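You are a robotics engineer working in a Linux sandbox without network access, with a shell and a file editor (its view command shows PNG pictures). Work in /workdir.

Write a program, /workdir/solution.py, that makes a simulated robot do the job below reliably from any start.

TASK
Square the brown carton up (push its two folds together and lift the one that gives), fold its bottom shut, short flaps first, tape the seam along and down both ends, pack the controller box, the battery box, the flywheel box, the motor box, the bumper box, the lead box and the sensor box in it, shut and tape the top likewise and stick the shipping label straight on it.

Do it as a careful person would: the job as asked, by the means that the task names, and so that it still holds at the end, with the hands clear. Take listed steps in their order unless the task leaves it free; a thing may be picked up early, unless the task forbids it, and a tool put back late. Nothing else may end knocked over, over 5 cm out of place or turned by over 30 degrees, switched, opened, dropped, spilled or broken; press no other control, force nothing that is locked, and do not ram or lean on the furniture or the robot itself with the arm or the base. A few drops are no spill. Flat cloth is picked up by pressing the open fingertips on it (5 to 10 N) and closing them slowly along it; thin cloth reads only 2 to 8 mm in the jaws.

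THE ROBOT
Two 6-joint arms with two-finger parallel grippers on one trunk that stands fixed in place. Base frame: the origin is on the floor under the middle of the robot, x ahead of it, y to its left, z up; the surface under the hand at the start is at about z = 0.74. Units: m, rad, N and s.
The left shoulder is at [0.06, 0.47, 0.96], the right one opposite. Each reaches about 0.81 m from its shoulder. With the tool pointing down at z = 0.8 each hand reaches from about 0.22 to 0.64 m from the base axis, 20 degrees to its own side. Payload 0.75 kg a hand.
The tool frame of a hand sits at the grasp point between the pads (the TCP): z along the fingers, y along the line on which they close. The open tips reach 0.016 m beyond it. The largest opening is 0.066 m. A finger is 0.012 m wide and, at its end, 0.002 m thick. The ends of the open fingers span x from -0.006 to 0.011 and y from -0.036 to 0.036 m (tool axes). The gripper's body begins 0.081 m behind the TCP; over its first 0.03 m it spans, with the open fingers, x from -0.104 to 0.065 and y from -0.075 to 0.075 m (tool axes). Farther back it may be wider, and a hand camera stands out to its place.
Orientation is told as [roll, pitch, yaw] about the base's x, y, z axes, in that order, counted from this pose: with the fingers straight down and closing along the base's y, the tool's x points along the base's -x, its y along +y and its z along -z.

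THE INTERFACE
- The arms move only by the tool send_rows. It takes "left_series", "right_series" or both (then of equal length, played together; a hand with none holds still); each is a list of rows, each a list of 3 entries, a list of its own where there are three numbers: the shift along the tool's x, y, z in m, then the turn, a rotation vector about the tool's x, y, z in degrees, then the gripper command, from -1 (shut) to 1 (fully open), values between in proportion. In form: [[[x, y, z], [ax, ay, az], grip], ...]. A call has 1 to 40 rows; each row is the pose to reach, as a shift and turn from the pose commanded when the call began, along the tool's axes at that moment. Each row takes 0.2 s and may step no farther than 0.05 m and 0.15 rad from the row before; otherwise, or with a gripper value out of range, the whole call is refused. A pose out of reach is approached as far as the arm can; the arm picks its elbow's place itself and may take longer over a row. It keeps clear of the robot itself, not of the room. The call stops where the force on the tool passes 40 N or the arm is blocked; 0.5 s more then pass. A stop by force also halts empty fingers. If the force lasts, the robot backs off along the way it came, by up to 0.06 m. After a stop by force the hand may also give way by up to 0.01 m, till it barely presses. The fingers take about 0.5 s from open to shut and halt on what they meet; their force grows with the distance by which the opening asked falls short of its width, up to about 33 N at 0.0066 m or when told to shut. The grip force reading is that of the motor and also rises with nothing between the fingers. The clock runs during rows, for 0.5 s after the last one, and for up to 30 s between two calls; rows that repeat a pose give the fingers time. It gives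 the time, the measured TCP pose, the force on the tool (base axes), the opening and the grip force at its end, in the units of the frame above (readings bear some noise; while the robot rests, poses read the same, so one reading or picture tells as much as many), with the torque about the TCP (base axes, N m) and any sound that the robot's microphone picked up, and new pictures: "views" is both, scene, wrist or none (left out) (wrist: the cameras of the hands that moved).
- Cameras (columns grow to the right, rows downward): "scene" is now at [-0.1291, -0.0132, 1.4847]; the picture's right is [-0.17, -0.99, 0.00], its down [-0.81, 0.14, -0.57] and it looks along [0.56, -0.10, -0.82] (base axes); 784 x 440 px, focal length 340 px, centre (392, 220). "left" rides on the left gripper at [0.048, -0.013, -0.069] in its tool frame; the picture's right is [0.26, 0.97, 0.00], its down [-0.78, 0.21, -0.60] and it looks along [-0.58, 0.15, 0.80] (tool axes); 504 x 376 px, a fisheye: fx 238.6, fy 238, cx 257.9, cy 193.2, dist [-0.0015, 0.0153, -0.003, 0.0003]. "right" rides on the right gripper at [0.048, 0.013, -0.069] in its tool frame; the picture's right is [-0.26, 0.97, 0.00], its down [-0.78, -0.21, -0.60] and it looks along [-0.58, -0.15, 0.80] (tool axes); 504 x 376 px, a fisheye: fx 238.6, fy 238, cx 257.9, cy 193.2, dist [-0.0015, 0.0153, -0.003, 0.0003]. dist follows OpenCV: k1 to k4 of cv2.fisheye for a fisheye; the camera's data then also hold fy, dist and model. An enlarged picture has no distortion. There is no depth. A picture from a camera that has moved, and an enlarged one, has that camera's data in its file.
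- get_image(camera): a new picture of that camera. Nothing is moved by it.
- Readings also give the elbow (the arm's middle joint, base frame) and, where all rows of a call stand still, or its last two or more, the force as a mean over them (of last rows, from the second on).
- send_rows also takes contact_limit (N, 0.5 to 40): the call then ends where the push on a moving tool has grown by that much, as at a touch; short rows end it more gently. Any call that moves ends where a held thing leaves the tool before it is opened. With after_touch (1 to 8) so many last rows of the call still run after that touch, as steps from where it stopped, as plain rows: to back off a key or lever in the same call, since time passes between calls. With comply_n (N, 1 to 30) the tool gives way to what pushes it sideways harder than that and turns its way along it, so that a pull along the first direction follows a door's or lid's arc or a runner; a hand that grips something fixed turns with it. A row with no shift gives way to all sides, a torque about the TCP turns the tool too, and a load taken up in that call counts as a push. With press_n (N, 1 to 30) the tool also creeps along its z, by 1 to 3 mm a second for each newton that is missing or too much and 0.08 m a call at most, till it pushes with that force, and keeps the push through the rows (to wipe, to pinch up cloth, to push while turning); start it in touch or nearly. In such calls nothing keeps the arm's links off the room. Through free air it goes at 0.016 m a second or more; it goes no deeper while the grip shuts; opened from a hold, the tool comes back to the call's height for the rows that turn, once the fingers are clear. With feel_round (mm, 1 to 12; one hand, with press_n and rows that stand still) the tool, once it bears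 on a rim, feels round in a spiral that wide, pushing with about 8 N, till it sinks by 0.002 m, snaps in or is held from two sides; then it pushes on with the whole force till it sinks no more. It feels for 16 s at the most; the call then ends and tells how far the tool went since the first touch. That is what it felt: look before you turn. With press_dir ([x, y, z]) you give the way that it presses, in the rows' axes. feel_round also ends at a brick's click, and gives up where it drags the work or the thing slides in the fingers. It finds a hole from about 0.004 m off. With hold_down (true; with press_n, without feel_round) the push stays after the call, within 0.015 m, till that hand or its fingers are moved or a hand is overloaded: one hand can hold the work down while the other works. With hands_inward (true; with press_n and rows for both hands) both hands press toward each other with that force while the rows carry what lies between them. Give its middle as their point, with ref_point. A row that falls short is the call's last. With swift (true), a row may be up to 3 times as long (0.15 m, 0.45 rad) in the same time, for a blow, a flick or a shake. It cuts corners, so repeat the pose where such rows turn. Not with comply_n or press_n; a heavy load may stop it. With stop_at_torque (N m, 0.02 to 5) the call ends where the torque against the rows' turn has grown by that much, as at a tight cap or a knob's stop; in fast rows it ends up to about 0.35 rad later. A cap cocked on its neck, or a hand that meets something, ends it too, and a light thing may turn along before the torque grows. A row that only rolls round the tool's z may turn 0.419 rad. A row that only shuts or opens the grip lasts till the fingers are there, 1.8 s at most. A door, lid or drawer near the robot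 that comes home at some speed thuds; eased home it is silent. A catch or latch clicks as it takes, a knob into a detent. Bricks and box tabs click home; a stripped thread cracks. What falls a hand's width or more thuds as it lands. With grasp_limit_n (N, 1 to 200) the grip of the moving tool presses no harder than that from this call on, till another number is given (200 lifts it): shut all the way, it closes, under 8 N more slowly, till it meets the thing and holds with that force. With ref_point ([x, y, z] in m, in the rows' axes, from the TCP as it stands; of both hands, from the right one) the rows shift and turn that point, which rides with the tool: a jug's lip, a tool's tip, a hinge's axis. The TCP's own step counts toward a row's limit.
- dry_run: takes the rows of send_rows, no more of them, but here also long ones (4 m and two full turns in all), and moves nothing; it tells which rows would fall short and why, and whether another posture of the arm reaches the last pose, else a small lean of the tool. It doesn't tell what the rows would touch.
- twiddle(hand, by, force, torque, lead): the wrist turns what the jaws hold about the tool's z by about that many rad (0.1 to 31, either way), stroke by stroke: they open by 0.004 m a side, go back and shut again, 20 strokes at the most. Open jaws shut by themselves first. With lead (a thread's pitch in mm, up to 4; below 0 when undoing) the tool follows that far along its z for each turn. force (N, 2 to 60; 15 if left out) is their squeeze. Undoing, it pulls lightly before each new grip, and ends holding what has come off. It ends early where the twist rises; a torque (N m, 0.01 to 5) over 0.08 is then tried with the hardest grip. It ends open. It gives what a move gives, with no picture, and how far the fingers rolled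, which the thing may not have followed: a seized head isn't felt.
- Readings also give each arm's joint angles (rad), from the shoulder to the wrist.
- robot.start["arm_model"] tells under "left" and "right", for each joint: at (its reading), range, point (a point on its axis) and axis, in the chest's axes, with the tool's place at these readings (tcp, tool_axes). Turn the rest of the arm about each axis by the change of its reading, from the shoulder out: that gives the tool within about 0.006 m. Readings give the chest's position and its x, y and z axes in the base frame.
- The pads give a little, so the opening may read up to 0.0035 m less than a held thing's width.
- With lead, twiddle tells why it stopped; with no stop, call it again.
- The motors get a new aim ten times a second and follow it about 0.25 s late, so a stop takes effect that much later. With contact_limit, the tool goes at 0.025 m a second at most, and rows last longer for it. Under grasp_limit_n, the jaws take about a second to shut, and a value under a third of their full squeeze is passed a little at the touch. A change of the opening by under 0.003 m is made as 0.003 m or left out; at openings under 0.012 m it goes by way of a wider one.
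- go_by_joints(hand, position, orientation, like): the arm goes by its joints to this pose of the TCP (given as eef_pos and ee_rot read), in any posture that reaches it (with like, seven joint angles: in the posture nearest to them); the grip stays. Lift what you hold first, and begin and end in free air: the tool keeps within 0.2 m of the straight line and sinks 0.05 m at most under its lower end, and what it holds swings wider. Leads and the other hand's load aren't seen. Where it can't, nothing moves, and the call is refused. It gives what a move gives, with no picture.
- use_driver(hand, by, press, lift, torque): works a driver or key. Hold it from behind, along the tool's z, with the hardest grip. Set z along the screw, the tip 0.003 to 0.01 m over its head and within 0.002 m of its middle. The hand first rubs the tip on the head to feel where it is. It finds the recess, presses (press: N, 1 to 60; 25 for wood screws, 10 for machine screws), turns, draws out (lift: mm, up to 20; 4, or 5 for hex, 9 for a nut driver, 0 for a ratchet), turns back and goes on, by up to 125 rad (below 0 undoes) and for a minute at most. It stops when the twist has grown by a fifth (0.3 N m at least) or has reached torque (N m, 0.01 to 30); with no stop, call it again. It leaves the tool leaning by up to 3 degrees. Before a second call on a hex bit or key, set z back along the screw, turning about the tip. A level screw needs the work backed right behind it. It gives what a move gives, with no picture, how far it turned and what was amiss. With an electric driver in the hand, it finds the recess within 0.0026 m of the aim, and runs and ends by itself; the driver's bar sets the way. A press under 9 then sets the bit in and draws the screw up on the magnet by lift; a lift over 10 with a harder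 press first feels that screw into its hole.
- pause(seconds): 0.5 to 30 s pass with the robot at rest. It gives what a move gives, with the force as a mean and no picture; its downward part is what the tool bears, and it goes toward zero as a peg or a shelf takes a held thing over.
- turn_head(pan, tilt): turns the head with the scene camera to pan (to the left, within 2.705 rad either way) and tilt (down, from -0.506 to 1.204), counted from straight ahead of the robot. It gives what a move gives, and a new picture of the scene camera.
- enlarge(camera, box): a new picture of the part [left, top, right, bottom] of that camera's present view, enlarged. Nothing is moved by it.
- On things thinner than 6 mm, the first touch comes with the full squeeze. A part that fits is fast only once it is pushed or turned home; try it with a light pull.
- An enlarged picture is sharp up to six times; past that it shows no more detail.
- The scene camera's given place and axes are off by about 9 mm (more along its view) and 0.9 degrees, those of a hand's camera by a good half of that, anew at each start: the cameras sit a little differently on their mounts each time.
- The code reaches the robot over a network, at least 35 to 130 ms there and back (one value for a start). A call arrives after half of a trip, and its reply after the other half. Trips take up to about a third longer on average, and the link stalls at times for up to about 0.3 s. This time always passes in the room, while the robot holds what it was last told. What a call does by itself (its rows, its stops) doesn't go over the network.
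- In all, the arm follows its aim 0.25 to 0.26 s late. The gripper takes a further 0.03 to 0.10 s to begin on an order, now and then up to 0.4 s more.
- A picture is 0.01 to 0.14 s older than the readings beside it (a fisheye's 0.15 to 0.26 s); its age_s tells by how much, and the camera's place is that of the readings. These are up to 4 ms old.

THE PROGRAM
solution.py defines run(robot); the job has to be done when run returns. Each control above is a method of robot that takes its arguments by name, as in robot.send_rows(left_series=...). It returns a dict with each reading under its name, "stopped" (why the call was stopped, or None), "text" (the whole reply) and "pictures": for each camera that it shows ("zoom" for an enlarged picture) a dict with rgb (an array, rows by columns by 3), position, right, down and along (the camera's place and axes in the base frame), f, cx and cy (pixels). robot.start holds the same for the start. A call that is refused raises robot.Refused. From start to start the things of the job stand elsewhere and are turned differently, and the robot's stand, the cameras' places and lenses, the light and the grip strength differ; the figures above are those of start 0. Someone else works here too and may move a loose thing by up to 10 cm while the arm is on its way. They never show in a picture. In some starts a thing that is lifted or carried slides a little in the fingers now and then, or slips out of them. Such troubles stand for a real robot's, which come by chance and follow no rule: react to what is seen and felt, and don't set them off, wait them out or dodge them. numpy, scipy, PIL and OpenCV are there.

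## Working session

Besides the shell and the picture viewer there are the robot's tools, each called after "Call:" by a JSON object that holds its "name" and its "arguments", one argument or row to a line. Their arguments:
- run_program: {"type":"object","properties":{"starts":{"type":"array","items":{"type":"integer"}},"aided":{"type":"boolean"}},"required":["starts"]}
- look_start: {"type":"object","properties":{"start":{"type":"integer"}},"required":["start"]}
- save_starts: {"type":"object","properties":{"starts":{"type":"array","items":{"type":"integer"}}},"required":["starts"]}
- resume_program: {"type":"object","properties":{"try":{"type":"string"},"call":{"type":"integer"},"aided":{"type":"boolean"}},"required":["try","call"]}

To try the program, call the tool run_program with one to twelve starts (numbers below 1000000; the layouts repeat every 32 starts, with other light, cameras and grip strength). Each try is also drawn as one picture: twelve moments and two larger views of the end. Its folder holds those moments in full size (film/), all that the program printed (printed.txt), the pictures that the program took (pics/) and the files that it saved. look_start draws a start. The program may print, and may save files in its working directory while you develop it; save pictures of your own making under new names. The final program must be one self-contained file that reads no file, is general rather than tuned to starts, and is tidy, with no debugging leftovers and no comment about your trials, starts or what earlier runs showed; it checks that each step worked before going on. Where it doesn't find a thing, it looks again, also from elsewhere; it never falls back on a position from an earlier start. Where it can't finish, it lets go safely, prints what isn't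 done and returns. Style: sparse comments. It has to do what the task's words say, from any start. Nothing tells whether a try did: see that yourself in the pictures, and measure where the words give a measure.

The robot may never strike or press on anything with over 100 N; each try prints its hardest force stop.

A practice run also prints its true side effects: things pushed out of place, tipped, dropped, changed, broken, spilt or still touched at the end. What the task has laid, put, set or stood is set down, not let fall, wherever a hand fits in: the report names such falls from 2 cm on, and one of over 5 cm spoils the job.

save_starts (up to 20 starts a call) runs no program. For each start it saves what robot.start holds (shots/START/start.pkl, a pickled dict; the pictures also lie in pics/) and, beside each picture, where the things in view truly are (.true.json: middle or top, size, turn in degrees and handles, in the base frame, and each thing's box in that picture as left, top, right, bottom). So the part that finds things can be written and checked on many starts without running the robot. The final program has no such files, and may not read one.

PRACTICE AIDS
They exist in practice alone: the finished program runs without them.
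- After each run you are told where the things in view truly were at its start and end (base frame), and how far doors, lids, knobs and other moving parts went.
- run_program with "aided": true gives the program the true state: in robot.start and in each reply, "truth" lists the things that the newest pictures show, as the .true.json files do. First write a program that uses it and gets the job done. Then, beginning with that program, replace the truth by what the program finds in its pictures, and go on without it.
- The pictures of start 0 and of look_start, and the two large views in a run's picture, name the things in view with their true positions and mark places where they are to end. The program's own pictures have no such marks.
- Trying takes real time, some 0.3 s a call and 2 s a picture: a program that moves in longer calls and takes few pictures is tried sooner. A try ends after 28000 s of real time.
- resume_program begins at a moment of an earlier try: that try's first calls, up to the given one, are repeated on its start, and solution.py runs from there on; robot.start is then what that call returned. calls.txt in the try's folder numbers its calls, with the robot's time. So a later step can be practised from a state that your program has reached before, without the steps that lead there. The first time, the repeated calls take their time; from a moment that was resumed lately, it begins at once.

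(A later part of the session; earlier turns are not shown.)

View /tmp/m2.png

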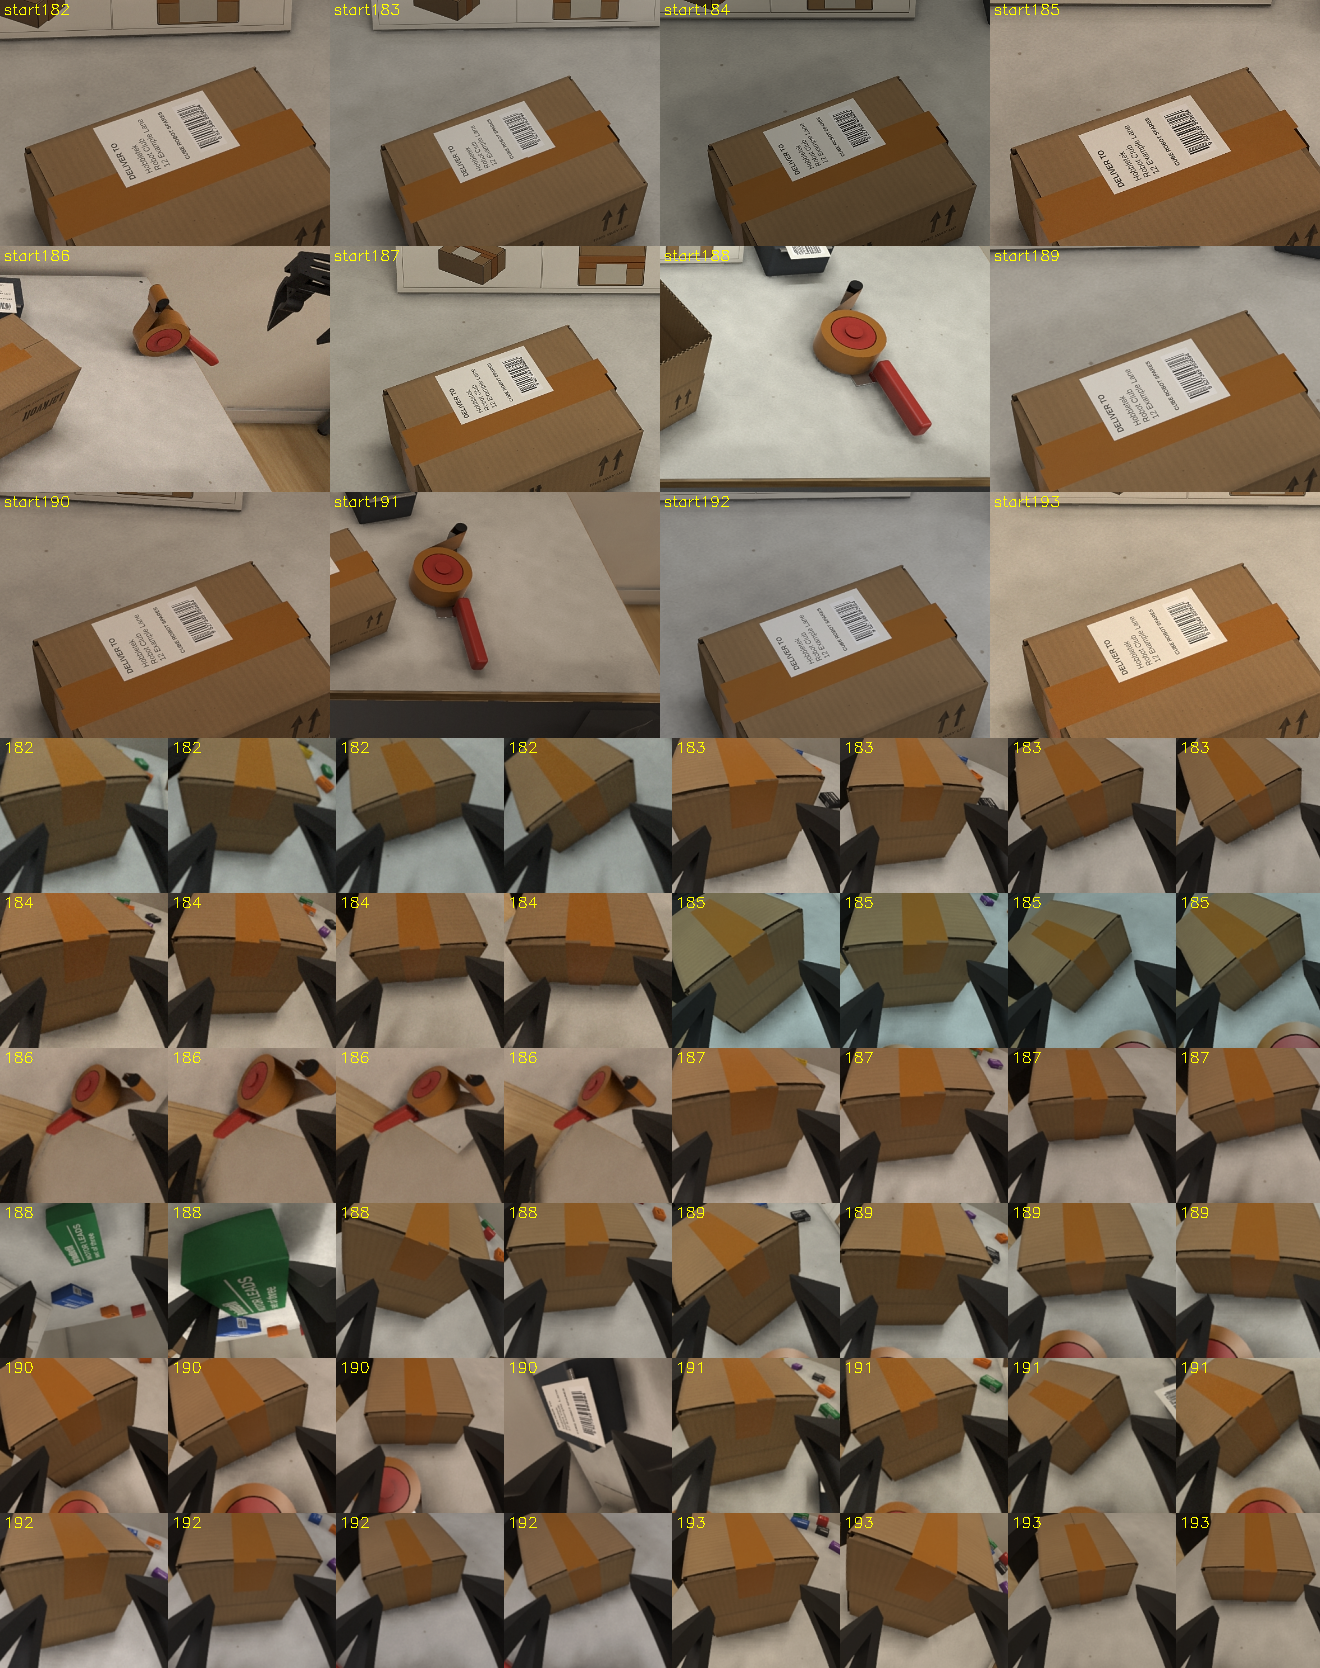

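Call:
{"name": "run_program", "arguments": {
  "starts": [194,195,196,197,198,199]
}}

```text
start 194: the program ran to its end; ended at 1916 s after 974 calls; force stops 0; side effects: none; picture: runs/163_start194/film.png
truly, at the start (base frame, m): brown carton middle [0.376, -0.067, 0.742], turned -92.0 degrees; controller box middle [0.386, 0.13, 0.752], turned 84.0 degrees; brown carton inside top [0.332, -0.066, 0.828], turned -92.0 degrees; battery box middle [0.32, 0.267, 0.756], turned 79.0 degrees; flywheel box middle [0.592, 0.249, 0.75], turned 153.0 degrees; motor box middle [0.303, 0.11, 0.759], turned -119.0 degrees; bumper box middle [0.469, 0.324, 0.754], turned 142.0 degrees; lead box middle [0.539, 0.07, 0.753], turned 148.0 degrees; sensor box middle [0.465, 0.179, 0.751], turned 143.0 degrees; shipping label middle [0.675, -0.374, 0.815], turned -58.0 degrees; brown carton back wall middle [0.371, -0.237, 0.752], turned to 178.0 degrees (shut 90.0, open 0.0); brown carton back top flap middle [0.465, -0.24, 0.752], turned to 0.0 degrees (shut 90.0, open 0.0); brown carton back bottom flap middle [0.277, -0.234, 0.752], turned to 0.0 degrees (shut 90.0, open 0.0); brown carton left wall middle [0.377, -0.032, 0.749], turned to 2.0 degrees (shut 90.0, open 0.0); brown carton front top flap middle [0.47, -0.07, 0.742], turned to 0.0 degrees (shut 90.0, open 0.0); brown carton front bottom flap middle [0.282, -0.064, 0.742], turned to 0.0 degrees (shut 90.0, open 0.0)
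truly, at the end (base frame, m): brown carton middle [0.448, 0.002, 0.792], turned -64.0 degrees; controller box middle [0.333, 0.03, 0.759], turned -65.0 degrees; brown carton inside top [0.37, -0.037, 0.748], turned -64.0 degrees; battery box middle [0.332, 0.03, 0.787], turned -64.0 degrees; flywheel box middle [0.365, -0.036, 0.753], turned -65.0 degrees; motor box middle [0.365, -0.04, 0.782], turned 115.0 degrees; bumper box middle [0.397, -0.102, 0.761], turned -64.0 degrees; lead box middle [0.399, -0.105, 0.788], turned 115.0 degrees; sensor box middle [0.366, -0.038, 0.812], turned -154.0 degrees; shipping label middle [0.406, -0.015, 0.845], turned 25.0 degrees; red tape gun middle [0.426, -0.435, 0.769], turned 11.0 degrees
truly, parts that move: brown carton back wall turns from 90 (shut) to 0 (open) degrees: 178 at the start, 45 to 178 on the way, 88 at the end; brown carton back top flap turns from 90 (shut) to 0 (open) degrees: 0 at the start, -0.1 to 90.3 on the way, 90 at the end; brown carton back bottom flap turns from 90 (shut) to 0 (open) degrees: 0 at the start, -0.4 to 90.4 on the way, 90 at the end; brown carton left wall turns from 90 (shut) to 0 (open) degrees: 2 at the start, 2 to 96.5 on the way, 92 at the end; brown carton front top flap turns from 90 (shut) to 0 (open) degrees: 0 at the start, 0 to 90.3 on the way, 90.2 at the end; brown carton front bottom flap turns from 90 (shut) to 0 (open) degrees: 0 at the start, 0 to 90.4 on the way, 90 at the end; brown carton right bottom flap turns from 90 (shut) to 0 (open) degrees: -0 at the start, -1.7 to 154.6 on the way, 89.7 at the end; brown carton left bottom flap turns from 90 (shut) to 0 (open) degrees: 0 at the start, 0 to 153.6 on the way, 89.7 at the end
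The carton is packed, taped and labelled.

start 195: the program ran to its end; ended at 2031 s after 1031 calls; force stops 0; side effects: none; picture: runs/163_start195/film.png
truly, at the start (base frame, m): brown carton middle [0.489, -0.05, 0.742], turned -92.0 degrees; controller box middle [0.505, 0.13, 0.752], turned -101.0 degrees; brown carton inside top [0.444, -0.049, 0.828], turned -92.0 degrees; battery box middle [0.381, 0.266, 0.756], turned 0.0 degrees; flywheel box middle [0.304, 0.369, 0.75], turned 136.0 degrees; motor box middle [0.312, 0.184, 0.759], turned 14.0 degrees; bumper box middle [0.422, 0.351, 0.754], turned 41.0 degrees; lead box middle [0.595, 0.228, 0.753], turned -96.0 degrees; sensor box middle [0.404, 0.164, 0.751], turned 42.0 degrees; shipping label middle [0.668, -0.286, 0.815], turned -66.0 degrees; brown carton back bottom flap middle [0.39, -0.217, 0.752], turned to 0.0 degrees (shut 90.0, open 0.0); brown carton front bottom flap middle [0.395, -0.048, 0.742], turned to 0.0 degrees (shut 90.0, open 0.0); brown carton left bottom flap middle [0.4, -0.013, 0.749], turned to 0.0 degrees (shut 90.0, open 0.0); brown carton back wall middle [0.484, -0.22, 0.752], turned to 178.0 degrees (shut 90.0, open 0.0); brown carton left wall middle [0.49, -0.015, 0.749], turned to 2.0 degrees (shut 90.0, open 0.0); brown carton back top flap middle [0.578, -0.222, 0.752], turned to 0.0 degrees (shut 90.0, open 0.0)
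truly, at the end (base frame, m): brown carton middle [0.45, -0.001, 0.792], turned -65.0 degrees; controller box middle [0.338, 0.031, 0.759], turned 114.0 degrees; brown carton inside top [0.372, -0.038, 0.748], turned -65.0 degrees; battery box middle [0.341, 0.026, 0.787], turned 117.0 degrees; flywheel box middle [0.372, -0.042, 0.753], turned -155.0 degrees; motor box middle [0.372, -0.04, 0.782], turned 115.0 degrees; bumper box middle [0.402, -0.104, 0.761], turned 115.0 degrees; lead box middle [0.404, -0.105, 0.788], turned -65.0 degrees; sensor box middle [0.372, -0.042, 0.812], turned -155.0 degrees; shipping label middle [0.409, -0.013, 0.845], turned 26.0 degrees; red tape gun middle [0.432, -0.407, 0.769], turned 1.0 degrees
truly, parts that move: brown carton back bottom flap turns from 90 (shut) to 0 (open) degrees: 0 at the start, 0 to 90.3 on the way, 90 at the end; brown carton front bottom flap turns from 90 (shut) to 0 (open) degrees: 0 at the start, -0.6 to 90.4 on the way, 90 at the end; brown carton left bottom flap turns from 90 (shut) to 0 (open) degrees: 0 at the start, -0.7 to 148.4 on the way, 89.7 at the end; brown carton back wall turns from 90 (shut) to 0 (open) degrees: 178 at the start, 45 to 178 on the way, 88.3 at the end; brown carton left wall turns from 90 (shut) to 0 (open) degrees: 2 at the start, 2 to 96 on the way, 91.7 at the end; brown carton back top flap turns from 90 (shut) to 0 (open) degrees: 0 at the start, -0.4 to 90.3 on the way, 89.9 at the end; brown carton right bottom flap turns from 90 (shut) to 0 (open) degrees: -0 at the start, -1.5 to 154.5 on the way, 89.7 at the end; brown carton left top flap turns from 90 (shut) to 0 (open) degrees: 0 at the start, -1.5 to 107.6 on the way, 89.9 at the end
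The carton is packed, taped and labelled.

start 196: the program ran to its end; ended at 2146 s after 1073 calls; force stops 0; side effects: none; picture: runs/163_start196/film.png
truly, at the start (base frame, m): brown carton middle [0.397, -0.094, 0.742], turned -99.0 degrees; controller box middle [0.467, 0.358, 0.752], turned -38.0 degrees; brown carton inside top [0.353, -0.086, 0.828], turned -99.0 degrees; battery box middle [0.438, 0.12, 0.756], turned 152.0 degrees; flywheel box middle [0.603, -0.038, 0.75], turned 142.0 degrees; motor box middle [0.294, 0.127, 0.759], turned -130.0 degrees; bumper box middle [0.623, 0.191, 0.754], turned -89.0 degrees; lead box middle [0.578, 0.109, 0.753], turned -19.0 degrees; sensor box middle [0.404, 0.208, 0.751], turned -10.0 degrees; shipping label middle [0.696, -0.303, 0.815], turned -105.0 degrees; brown carton left bottom flap middle [0.314, -0.045, 0.749], turned to 0.0 degrees (shut 90.0, open 0.0); brown carton front bottom flap middle [0.305, -0.079, 0.742], turned to 0.0 degrees (shut 90.0, open 0.0); brown carton left wall middle [0.403, -0.059, 0.749], turned to 2.0 degrees (shut 90.0, open 0.0); brown carton back bottom flap middle [0.278, -0.246, 0.752], turned to 0.0 degrees (shut 90.0, open 0.0); brown carton back wall middle [0.37, -0.261, 0.752], turned to 178.0 degrees (shut 90.0, open 0.0); brown carton left top flap middle [0.492, -0.073, 0.749], turned to 0.0 degrees (shut 90.0, open 0.0)
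truly, at the end (base frame, m): brown carton middle [0.45, 0.004, 0.792], turned -65.0 degrees; controller box middle [0.338, 0.036, 0.759], turned -65.0 degrees; brown carton inside top [0.372, -0.034, 0.748], turned -65.0 degrees; battery box middle [0.34, 0.03, 0.787], turned -64.0 degrees; flywheel box middle [0.371, -0.033, 0.753], turned -154.0 degrees; motor box middle [0.372, -0.035, 0.782], turned 26.0 degrees; bumper box middle [0.405, -0.103, 0.761], turned -63.0 degrees; lead box middle [0.404, -0.102, 0.788], turned -64.0 degrees; sensor box middle [0.371, -0.034, 0.812], turned 26.0 degrees; shipping label middle [0.408, -0.014, 0.845], turned 25.0 degrees; red tape gun middle [0.458, -0.479, 0.769], turned 13.0 degrees
truly, parts that move: brown carton left bottom flap turns from 90 (shut) to 0 (open) degrees: 0 at the start, 0 to 153.2 on the way, 89.7 at the end; brown carton front bottom flap turns from 90 (shut) to 0 (open) degrees: 0 at the start, 0 to 90.4 on the way, 90 at the end; brown carton left wall turns from 90 (shut) to 0 (open) degrees: 2 at the start, 2 to 135 on the way, 91.5 at the end; brown carton back bottom flap turns from 90 (shut) to 0 (open) degrees: 0 at the start, -0.2 to 90.4 on the way, 90 at the end; brown carton back wall turns from 90 (shut) to 0 (open) degrees: 178 at the start, 45 to 178 on the way, 88.6 at the end; brown carton left top flap turns from 90 (shut) to 0 (open) degrees: 0 at the start, -0.1 to 103.4 on the way, 89.9 at the end; brown carton back top flap turns from 90 (shut) to 0 (open) degrees: 0 at the start, 0 to 90.3 on the way, 89.9 at the end; brown carton right bottom flap turns from 90 (shut) to 0 (open) degrees: -0 at the start, -0.2 to 154.5 on the way, 89.7 at the end
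The carton is packed, taped and labelled.

start 197: the program ran to its end; ended at 2129 s after 1099 calls; force stops 0; side effects: none; picture: runs/163_start197/film.png
truly, at the start (base frame, m): controller box middle [0.422, 0.144, 0.752], turned 4.0 degrees; brown carton inside top [0.4, -0.024, 0.828], turned -93.0 degrees; battery box middle [0.542, 0.164, 0.756], turned -16.0 degrees; flywheel box middle [0.648, 0.227, 0.75], turned -107.0 degrees; motor box middle [0.421, 0.22, 0.759], turned -165.0 degrees; bumper box middle [0.522, 0.311, 0.754], turned 112.0 degrees; lead box middle [0.65, -0.101, 0.753], turned -80.0 degrees; sensor box middle [0.352, 0.254, 0.751], turned 93.0 degrees; shipping label middle [0.653, -0.381, 0.815], turned -88.0 degrees; brown carton back bottom flap middle [0.343, -0.191, 0.752], turned to 0.0 degrees (shut 90.0, open 0.0); brown carton left bottom flap middle [0.356, 0.014, 0.749], turned to 0.0 degrees (shut 90.0, open 0.0); brown carton back wall middle [0.437, -0.195, 0.752], turned to 178.0 degrees (shut 90.0, open 0.0); brown carton front bottom flap middle [0.351, -0.021, 0.742], turned to 0.0 degrees (shut 90.0, open 0.0); brown carton left wall middle [0.446, 0.009, 0.749], turned to 2.0 degrees (shut 90.0, open 0.0); brown carton back top flap middle [0.53, -0.2, 0.752], turned to 0.0 degrees (shut 90.0, open 0.0); brown carton left top flap middle [0.536, 0.005, 0.749], turned to 0.0 degrees (shut 90.0, open 0.0)
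truly, at the end (base frame, m): brown carton middle [0.451, 0.011, 0.792], turned -63.0 degrees; controller box middle [0.337, 0.039, 0.759], turned -63.0 degrees; brown carton inside top [0.374, -0.029, 0.748], turned -63.0 degrees; battery box middle [0.336, 0.036, 0.787], turned 118.0 degrees; flywheel box middle [0.374, -0.029, 0.753], turned 117.0 degrees; motor box middle [0.371, -0.029, 0.782], turned -63.0 degrees; bumper box middle [0.406, -0.094, 0.761], turned 117.0 degrees; lead box middle [0.408, -0.099, 0.788], turned -63.0 degrees; sensor box middle [0.375, -0.033, 0.812], turned -153.0 degrees; shipping label middle [0.411, -0.006, 0.845], turned 27.0 degrees; red tape gun middle [0.431, -0.445, 0.769], turned 15.0 degrees
truly, parts that move: brown carton back bottom flap turns from 90 (shut) to 0 (open) degrees: 0 at the start, -0.1 to 90.4 on the way, 90 at the end; brown carton left bottom flap turns from 90 (shut) to 0 (open) degrees: 0 at the start, 0 to 153.1 on the way, 89.7 at the end; brown carton back wall turns from 90 (shut) to 0 (open) degrees: 178 at the start, 45 to 178 on the way, 88.1 at the end; brown carton front bottom flap turns from 90 (shut) to 0 (open) degrees: 0 at the start, -0.2 to 90.4 on the way, 90 at the end; brown carton left wall turns from 90 (shut) to 0 (open) degrees: 2 at the start, 2 to 93 on the way, 91.9 at the end; brown carton back top flap turns from 90 (shut) to 0 (open) degrees: 0 at the start, -0.3 to 90.3 on the way, 89.7 at the end; brown carton left top flap turns from 90 (shut) to 0 (open) degrees: 0 at the start, -0.9 to 103.6 on the way, 89.8 at the end; brown carton front top flap turns from 90 (shut) to 0 (open) degrees: 0 at the start, -0.3 to 90.3 on the way, 90 at the end
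The carton is packed, taped and labelled.

start 198: the program ran to its end; ended at 1916 s after 936 calls; force stops 0; side effects: none; picture: runs/163_start198/film.png
truly, at the start (base frame, m): brown carton middle [0.44, 0.01, 0.742], turned -97.0 degrees; controller box middle [0.433, 0.253, 0.752], turned -36.0 degrees; brown carton inside top [0.395, 0.016, 0.828], turned -97.0 degrees; battery box middle [0.346, 0.374, 0.756], turned -58.0 degrees; flywheel box middle [0.463, 0.428, 0.75], turned 15.0 degrees; motor box middle [0.335, 0.206, 0.759], turned -43.0 degrees; bumper box middle [0.635, 0.118, 0.754], turned 131.0 degrees; lead box middle [0.552, 0.308, 0.753], turned 155.0 degrees; sensor box middle [0.557, 0.212, 0.751], turned 35.0 degrees; shipping label middle [0.72, -0.287, 0.815], turned -95.0 degrees; brown carton back bottom flap middle [0.325, -0.146, 0.752], turned to 0.0 degrees (shut 90.0, open 0.0); brown carton front bottom flap middle [0.347, 0.022, 0.742], turned to 0.0 degrees (shut 90.0, open 0.0); brown carton left bottom flap middle [0.355, 0.056, 0.749], turned to 0.0 degrees (shut 90.0, open 0.0); brown carton back wall middle [0.418, -0.158, 0.752], turned to 178.0 degrees (shut 90.0, open 0.0); brown carton left wall middle [0.444, 0.045, 0.749], turned to 2.0 degrees (shut 90.0, open 0.0); brown carton back top flap middle [0.511, -0.17, 0.752], turned to 0.0 degrees (shut 90.0, open 0.0)
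truly, at the end (base frame, m): brown carton middle [0.492, 0.006, 0.792], turned -64.0 degrees; controller box middle [0.378, 0.032, 0.759], turned 116.0 degrees; brown carton inside top [0.413, -0.031, 0.748], turned -64.0 degrees; battery box middle [0.38, 0.035, 0.787], turned 115.0 degrees; flywheel box middle [0.411, -0.035, 0.753], turned 115.0 degrees; motor box middle [0.41, -0.033, 0.782], turned 115.0 degrees; bumper box middle [0.443, -0.099, 0.761], turned -64.0 degrees; lead box middle [0.444, -0.102, 0.788], turned 117.0 degrees; sensor box middle [0.411, -0.034, 0.812], turned -154.0 degrees; shipping label middle [0.446, -0.012, 0.845], turned 25.0 degrees; red tape gun middle [0.488, -0.403, 0.769], turned -2.0 degrees
truly, parts that move: brown carton back bottom flap turns from 90 (shut) to 0 (open) degrees: 0 at the start, -0.9 to 90.4 on the way, 90 at the end; brown carton front bottom flap turns from 90 (shut) to 0 (open) degrees: 0 at the start, -1.4 to 90.3 on the way, 90 at the end; brown carton left bottom flap turns from 90 (shut) to 0 (open) degrees: 0 at the start, -1.1 to 153 on the way, 89.7 at the end; brown carton back wall turns from 90 (shut) to 0 (open) degrees: 178 at the start, 45 to 178 on the way, 88 at the end; brown carton left wall turns from 90 (shut) to 0 (open) degrees: 2 at the start, 2 to 93.6 on the way, 92 at the end; brown carton back top flap turns from 90 (shut) to 0 (open) degrees: 0 at the start, -0.7 to 90.3 on the way, 89.9 at the end; brown carton left top flap turns from 90 (shut) to 0 (open) degrees: 0 at the start, -0.2 to 103.6 on the way, 89.8 at the end; brown carton front top flap turns from 90 (shut) to 0 (open) degrees: 0 at the start, -0.4 to 90.3 on the way, 90.1 at the end
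The carton is packed, taped and labelled.

start 199: the program ran to its end; ended at 2139 s after 1080 calls; force stops 0; side effects: none; picture: runs/163_start199/film.png
truly, at the start (base frame, m): brown carton middle [0.467, 0.045, 0.742], turned -90.0 degrees; controller box middle [0.527, 0.411, 0.752], turned 75.0 degrees; brown carton inside top [0.422, 0.045, 0.828], turned -90.0 degrees; battery box middle [0.318, 0.339, 0.756], turned -111.0 degrees; flywheel box middle [0.687, 0.157, 0.75], turned -78.0 degrees; motor box middle [0.431, 0.338, 0.759], turned -42.0 degrees; bumper box middle [0.568, 0.209, 0.754], turned 19.0 degrees; lead box middle [0.658, -0.143, 0.753], turned -175.0 degrees; sensor box middle [0.439, 0.256, 0.751], turned -141.0 degrees; shipping label middle [0.717, -0.24, 0.815], turned -90.0 degrees; brown carton back bottom flap middle [0.373, -0.125, 0.752], turned to 0.0 degrees (shut 90.0, open 0.0); brown carton back wall middle [0.467, -0.125, 0.752], turned to 178.0 degrees (shut 90.0, open 0.0); brown carton front bottom flap middle [0.373, 0.045, 0.742], turned to 0.0 degrees (shut 90.0, open 0.0); brown carton left bottom flap middle [0.377, 0.08, 0.749], turned to 0.0 degrees (shut 90.0, open 0.0); brown carton left wall middle [0.467, 0.08, 0.749], turned to 2.0 degrees (shut 90.0, open 0.0); brown carton back top flap middle [0.561, -0.125, 0.752], turned to 0.0 degrees (shut 90.0, open 0.0)
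truly, at the end (base frame, m): brown carton middle [0.485, 0.015, 0.792], turned -63.0 degrees; controller box middle [0.372, 0.041, 0.759], turned -62.0 degrees; brown carton inside top [0.408, -0.025, 0.748], turned -63.0 degrees; battery box middle [0.374, 0.036, 0.787], turned -61.0 degrees; flywheel box middle [0.408, -0.028, 0.753], turned -62.0 degrees; motor box middle [0.41, -0.028, 0.782], turned 118.0 degrees; bumper box middle [0.442, -0.091, 0.761], turned -62.0 degrees; lead box middle [0.446, -0.093, 0.788], turned -60.0 degrees; sensor box middle [0.411, -0.028, 0.812], turned 28.0 degrees; shipping label middle [0.44, -0.004, 0.845], turned 28.0 degrees; red tape gun middle [0.486, -0.352, 0.769], turned 6.0 degrees
truly, parts that move: brown carton back bottom flap turns from 90 (shut) to 0 (open) degrees: 0 at the start, -1 to 90.5 on the way, 90 at the end; brown carton back wall turns from 90 (shut) to 0 (open) degrees: 178 at the start, 45 to 178 on the way, 89.5 at the end; brown carton front bottom flap turns from 90 (shut) to 0 (open) degrees: 0 at the start, -0.3 to 90.5 on the way, 90 at the end; brown carton left bottom flap turns from 90 (shut) to 0 (open) degrees: 0 at the start, -0.9 to 154.2 on the way, 89.7 at the end; brown carton left wall turns from 90 (shut) to 0 (open) degrees: 2 at the start, 2 to 135 on the way, 90.5 at the end; brown carton back top flap turns from 90 (shut) to 0 (open) degrees: 0 at the start, 0 to 90.3 on the way, 89.9 at the end; brown carton left top flap turns from 90 (shut) to 0 (open) degrees: 0 at the start, -0.8 to 107.4 on the way, 89.9 at the end; brown carton front top flap turns from 90 (shut) to 0 (open) degrees: 0 at the start, -1.4 to 90.3 on the way, 90.2 at the end
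The carton is packed, taped and labelled.
```

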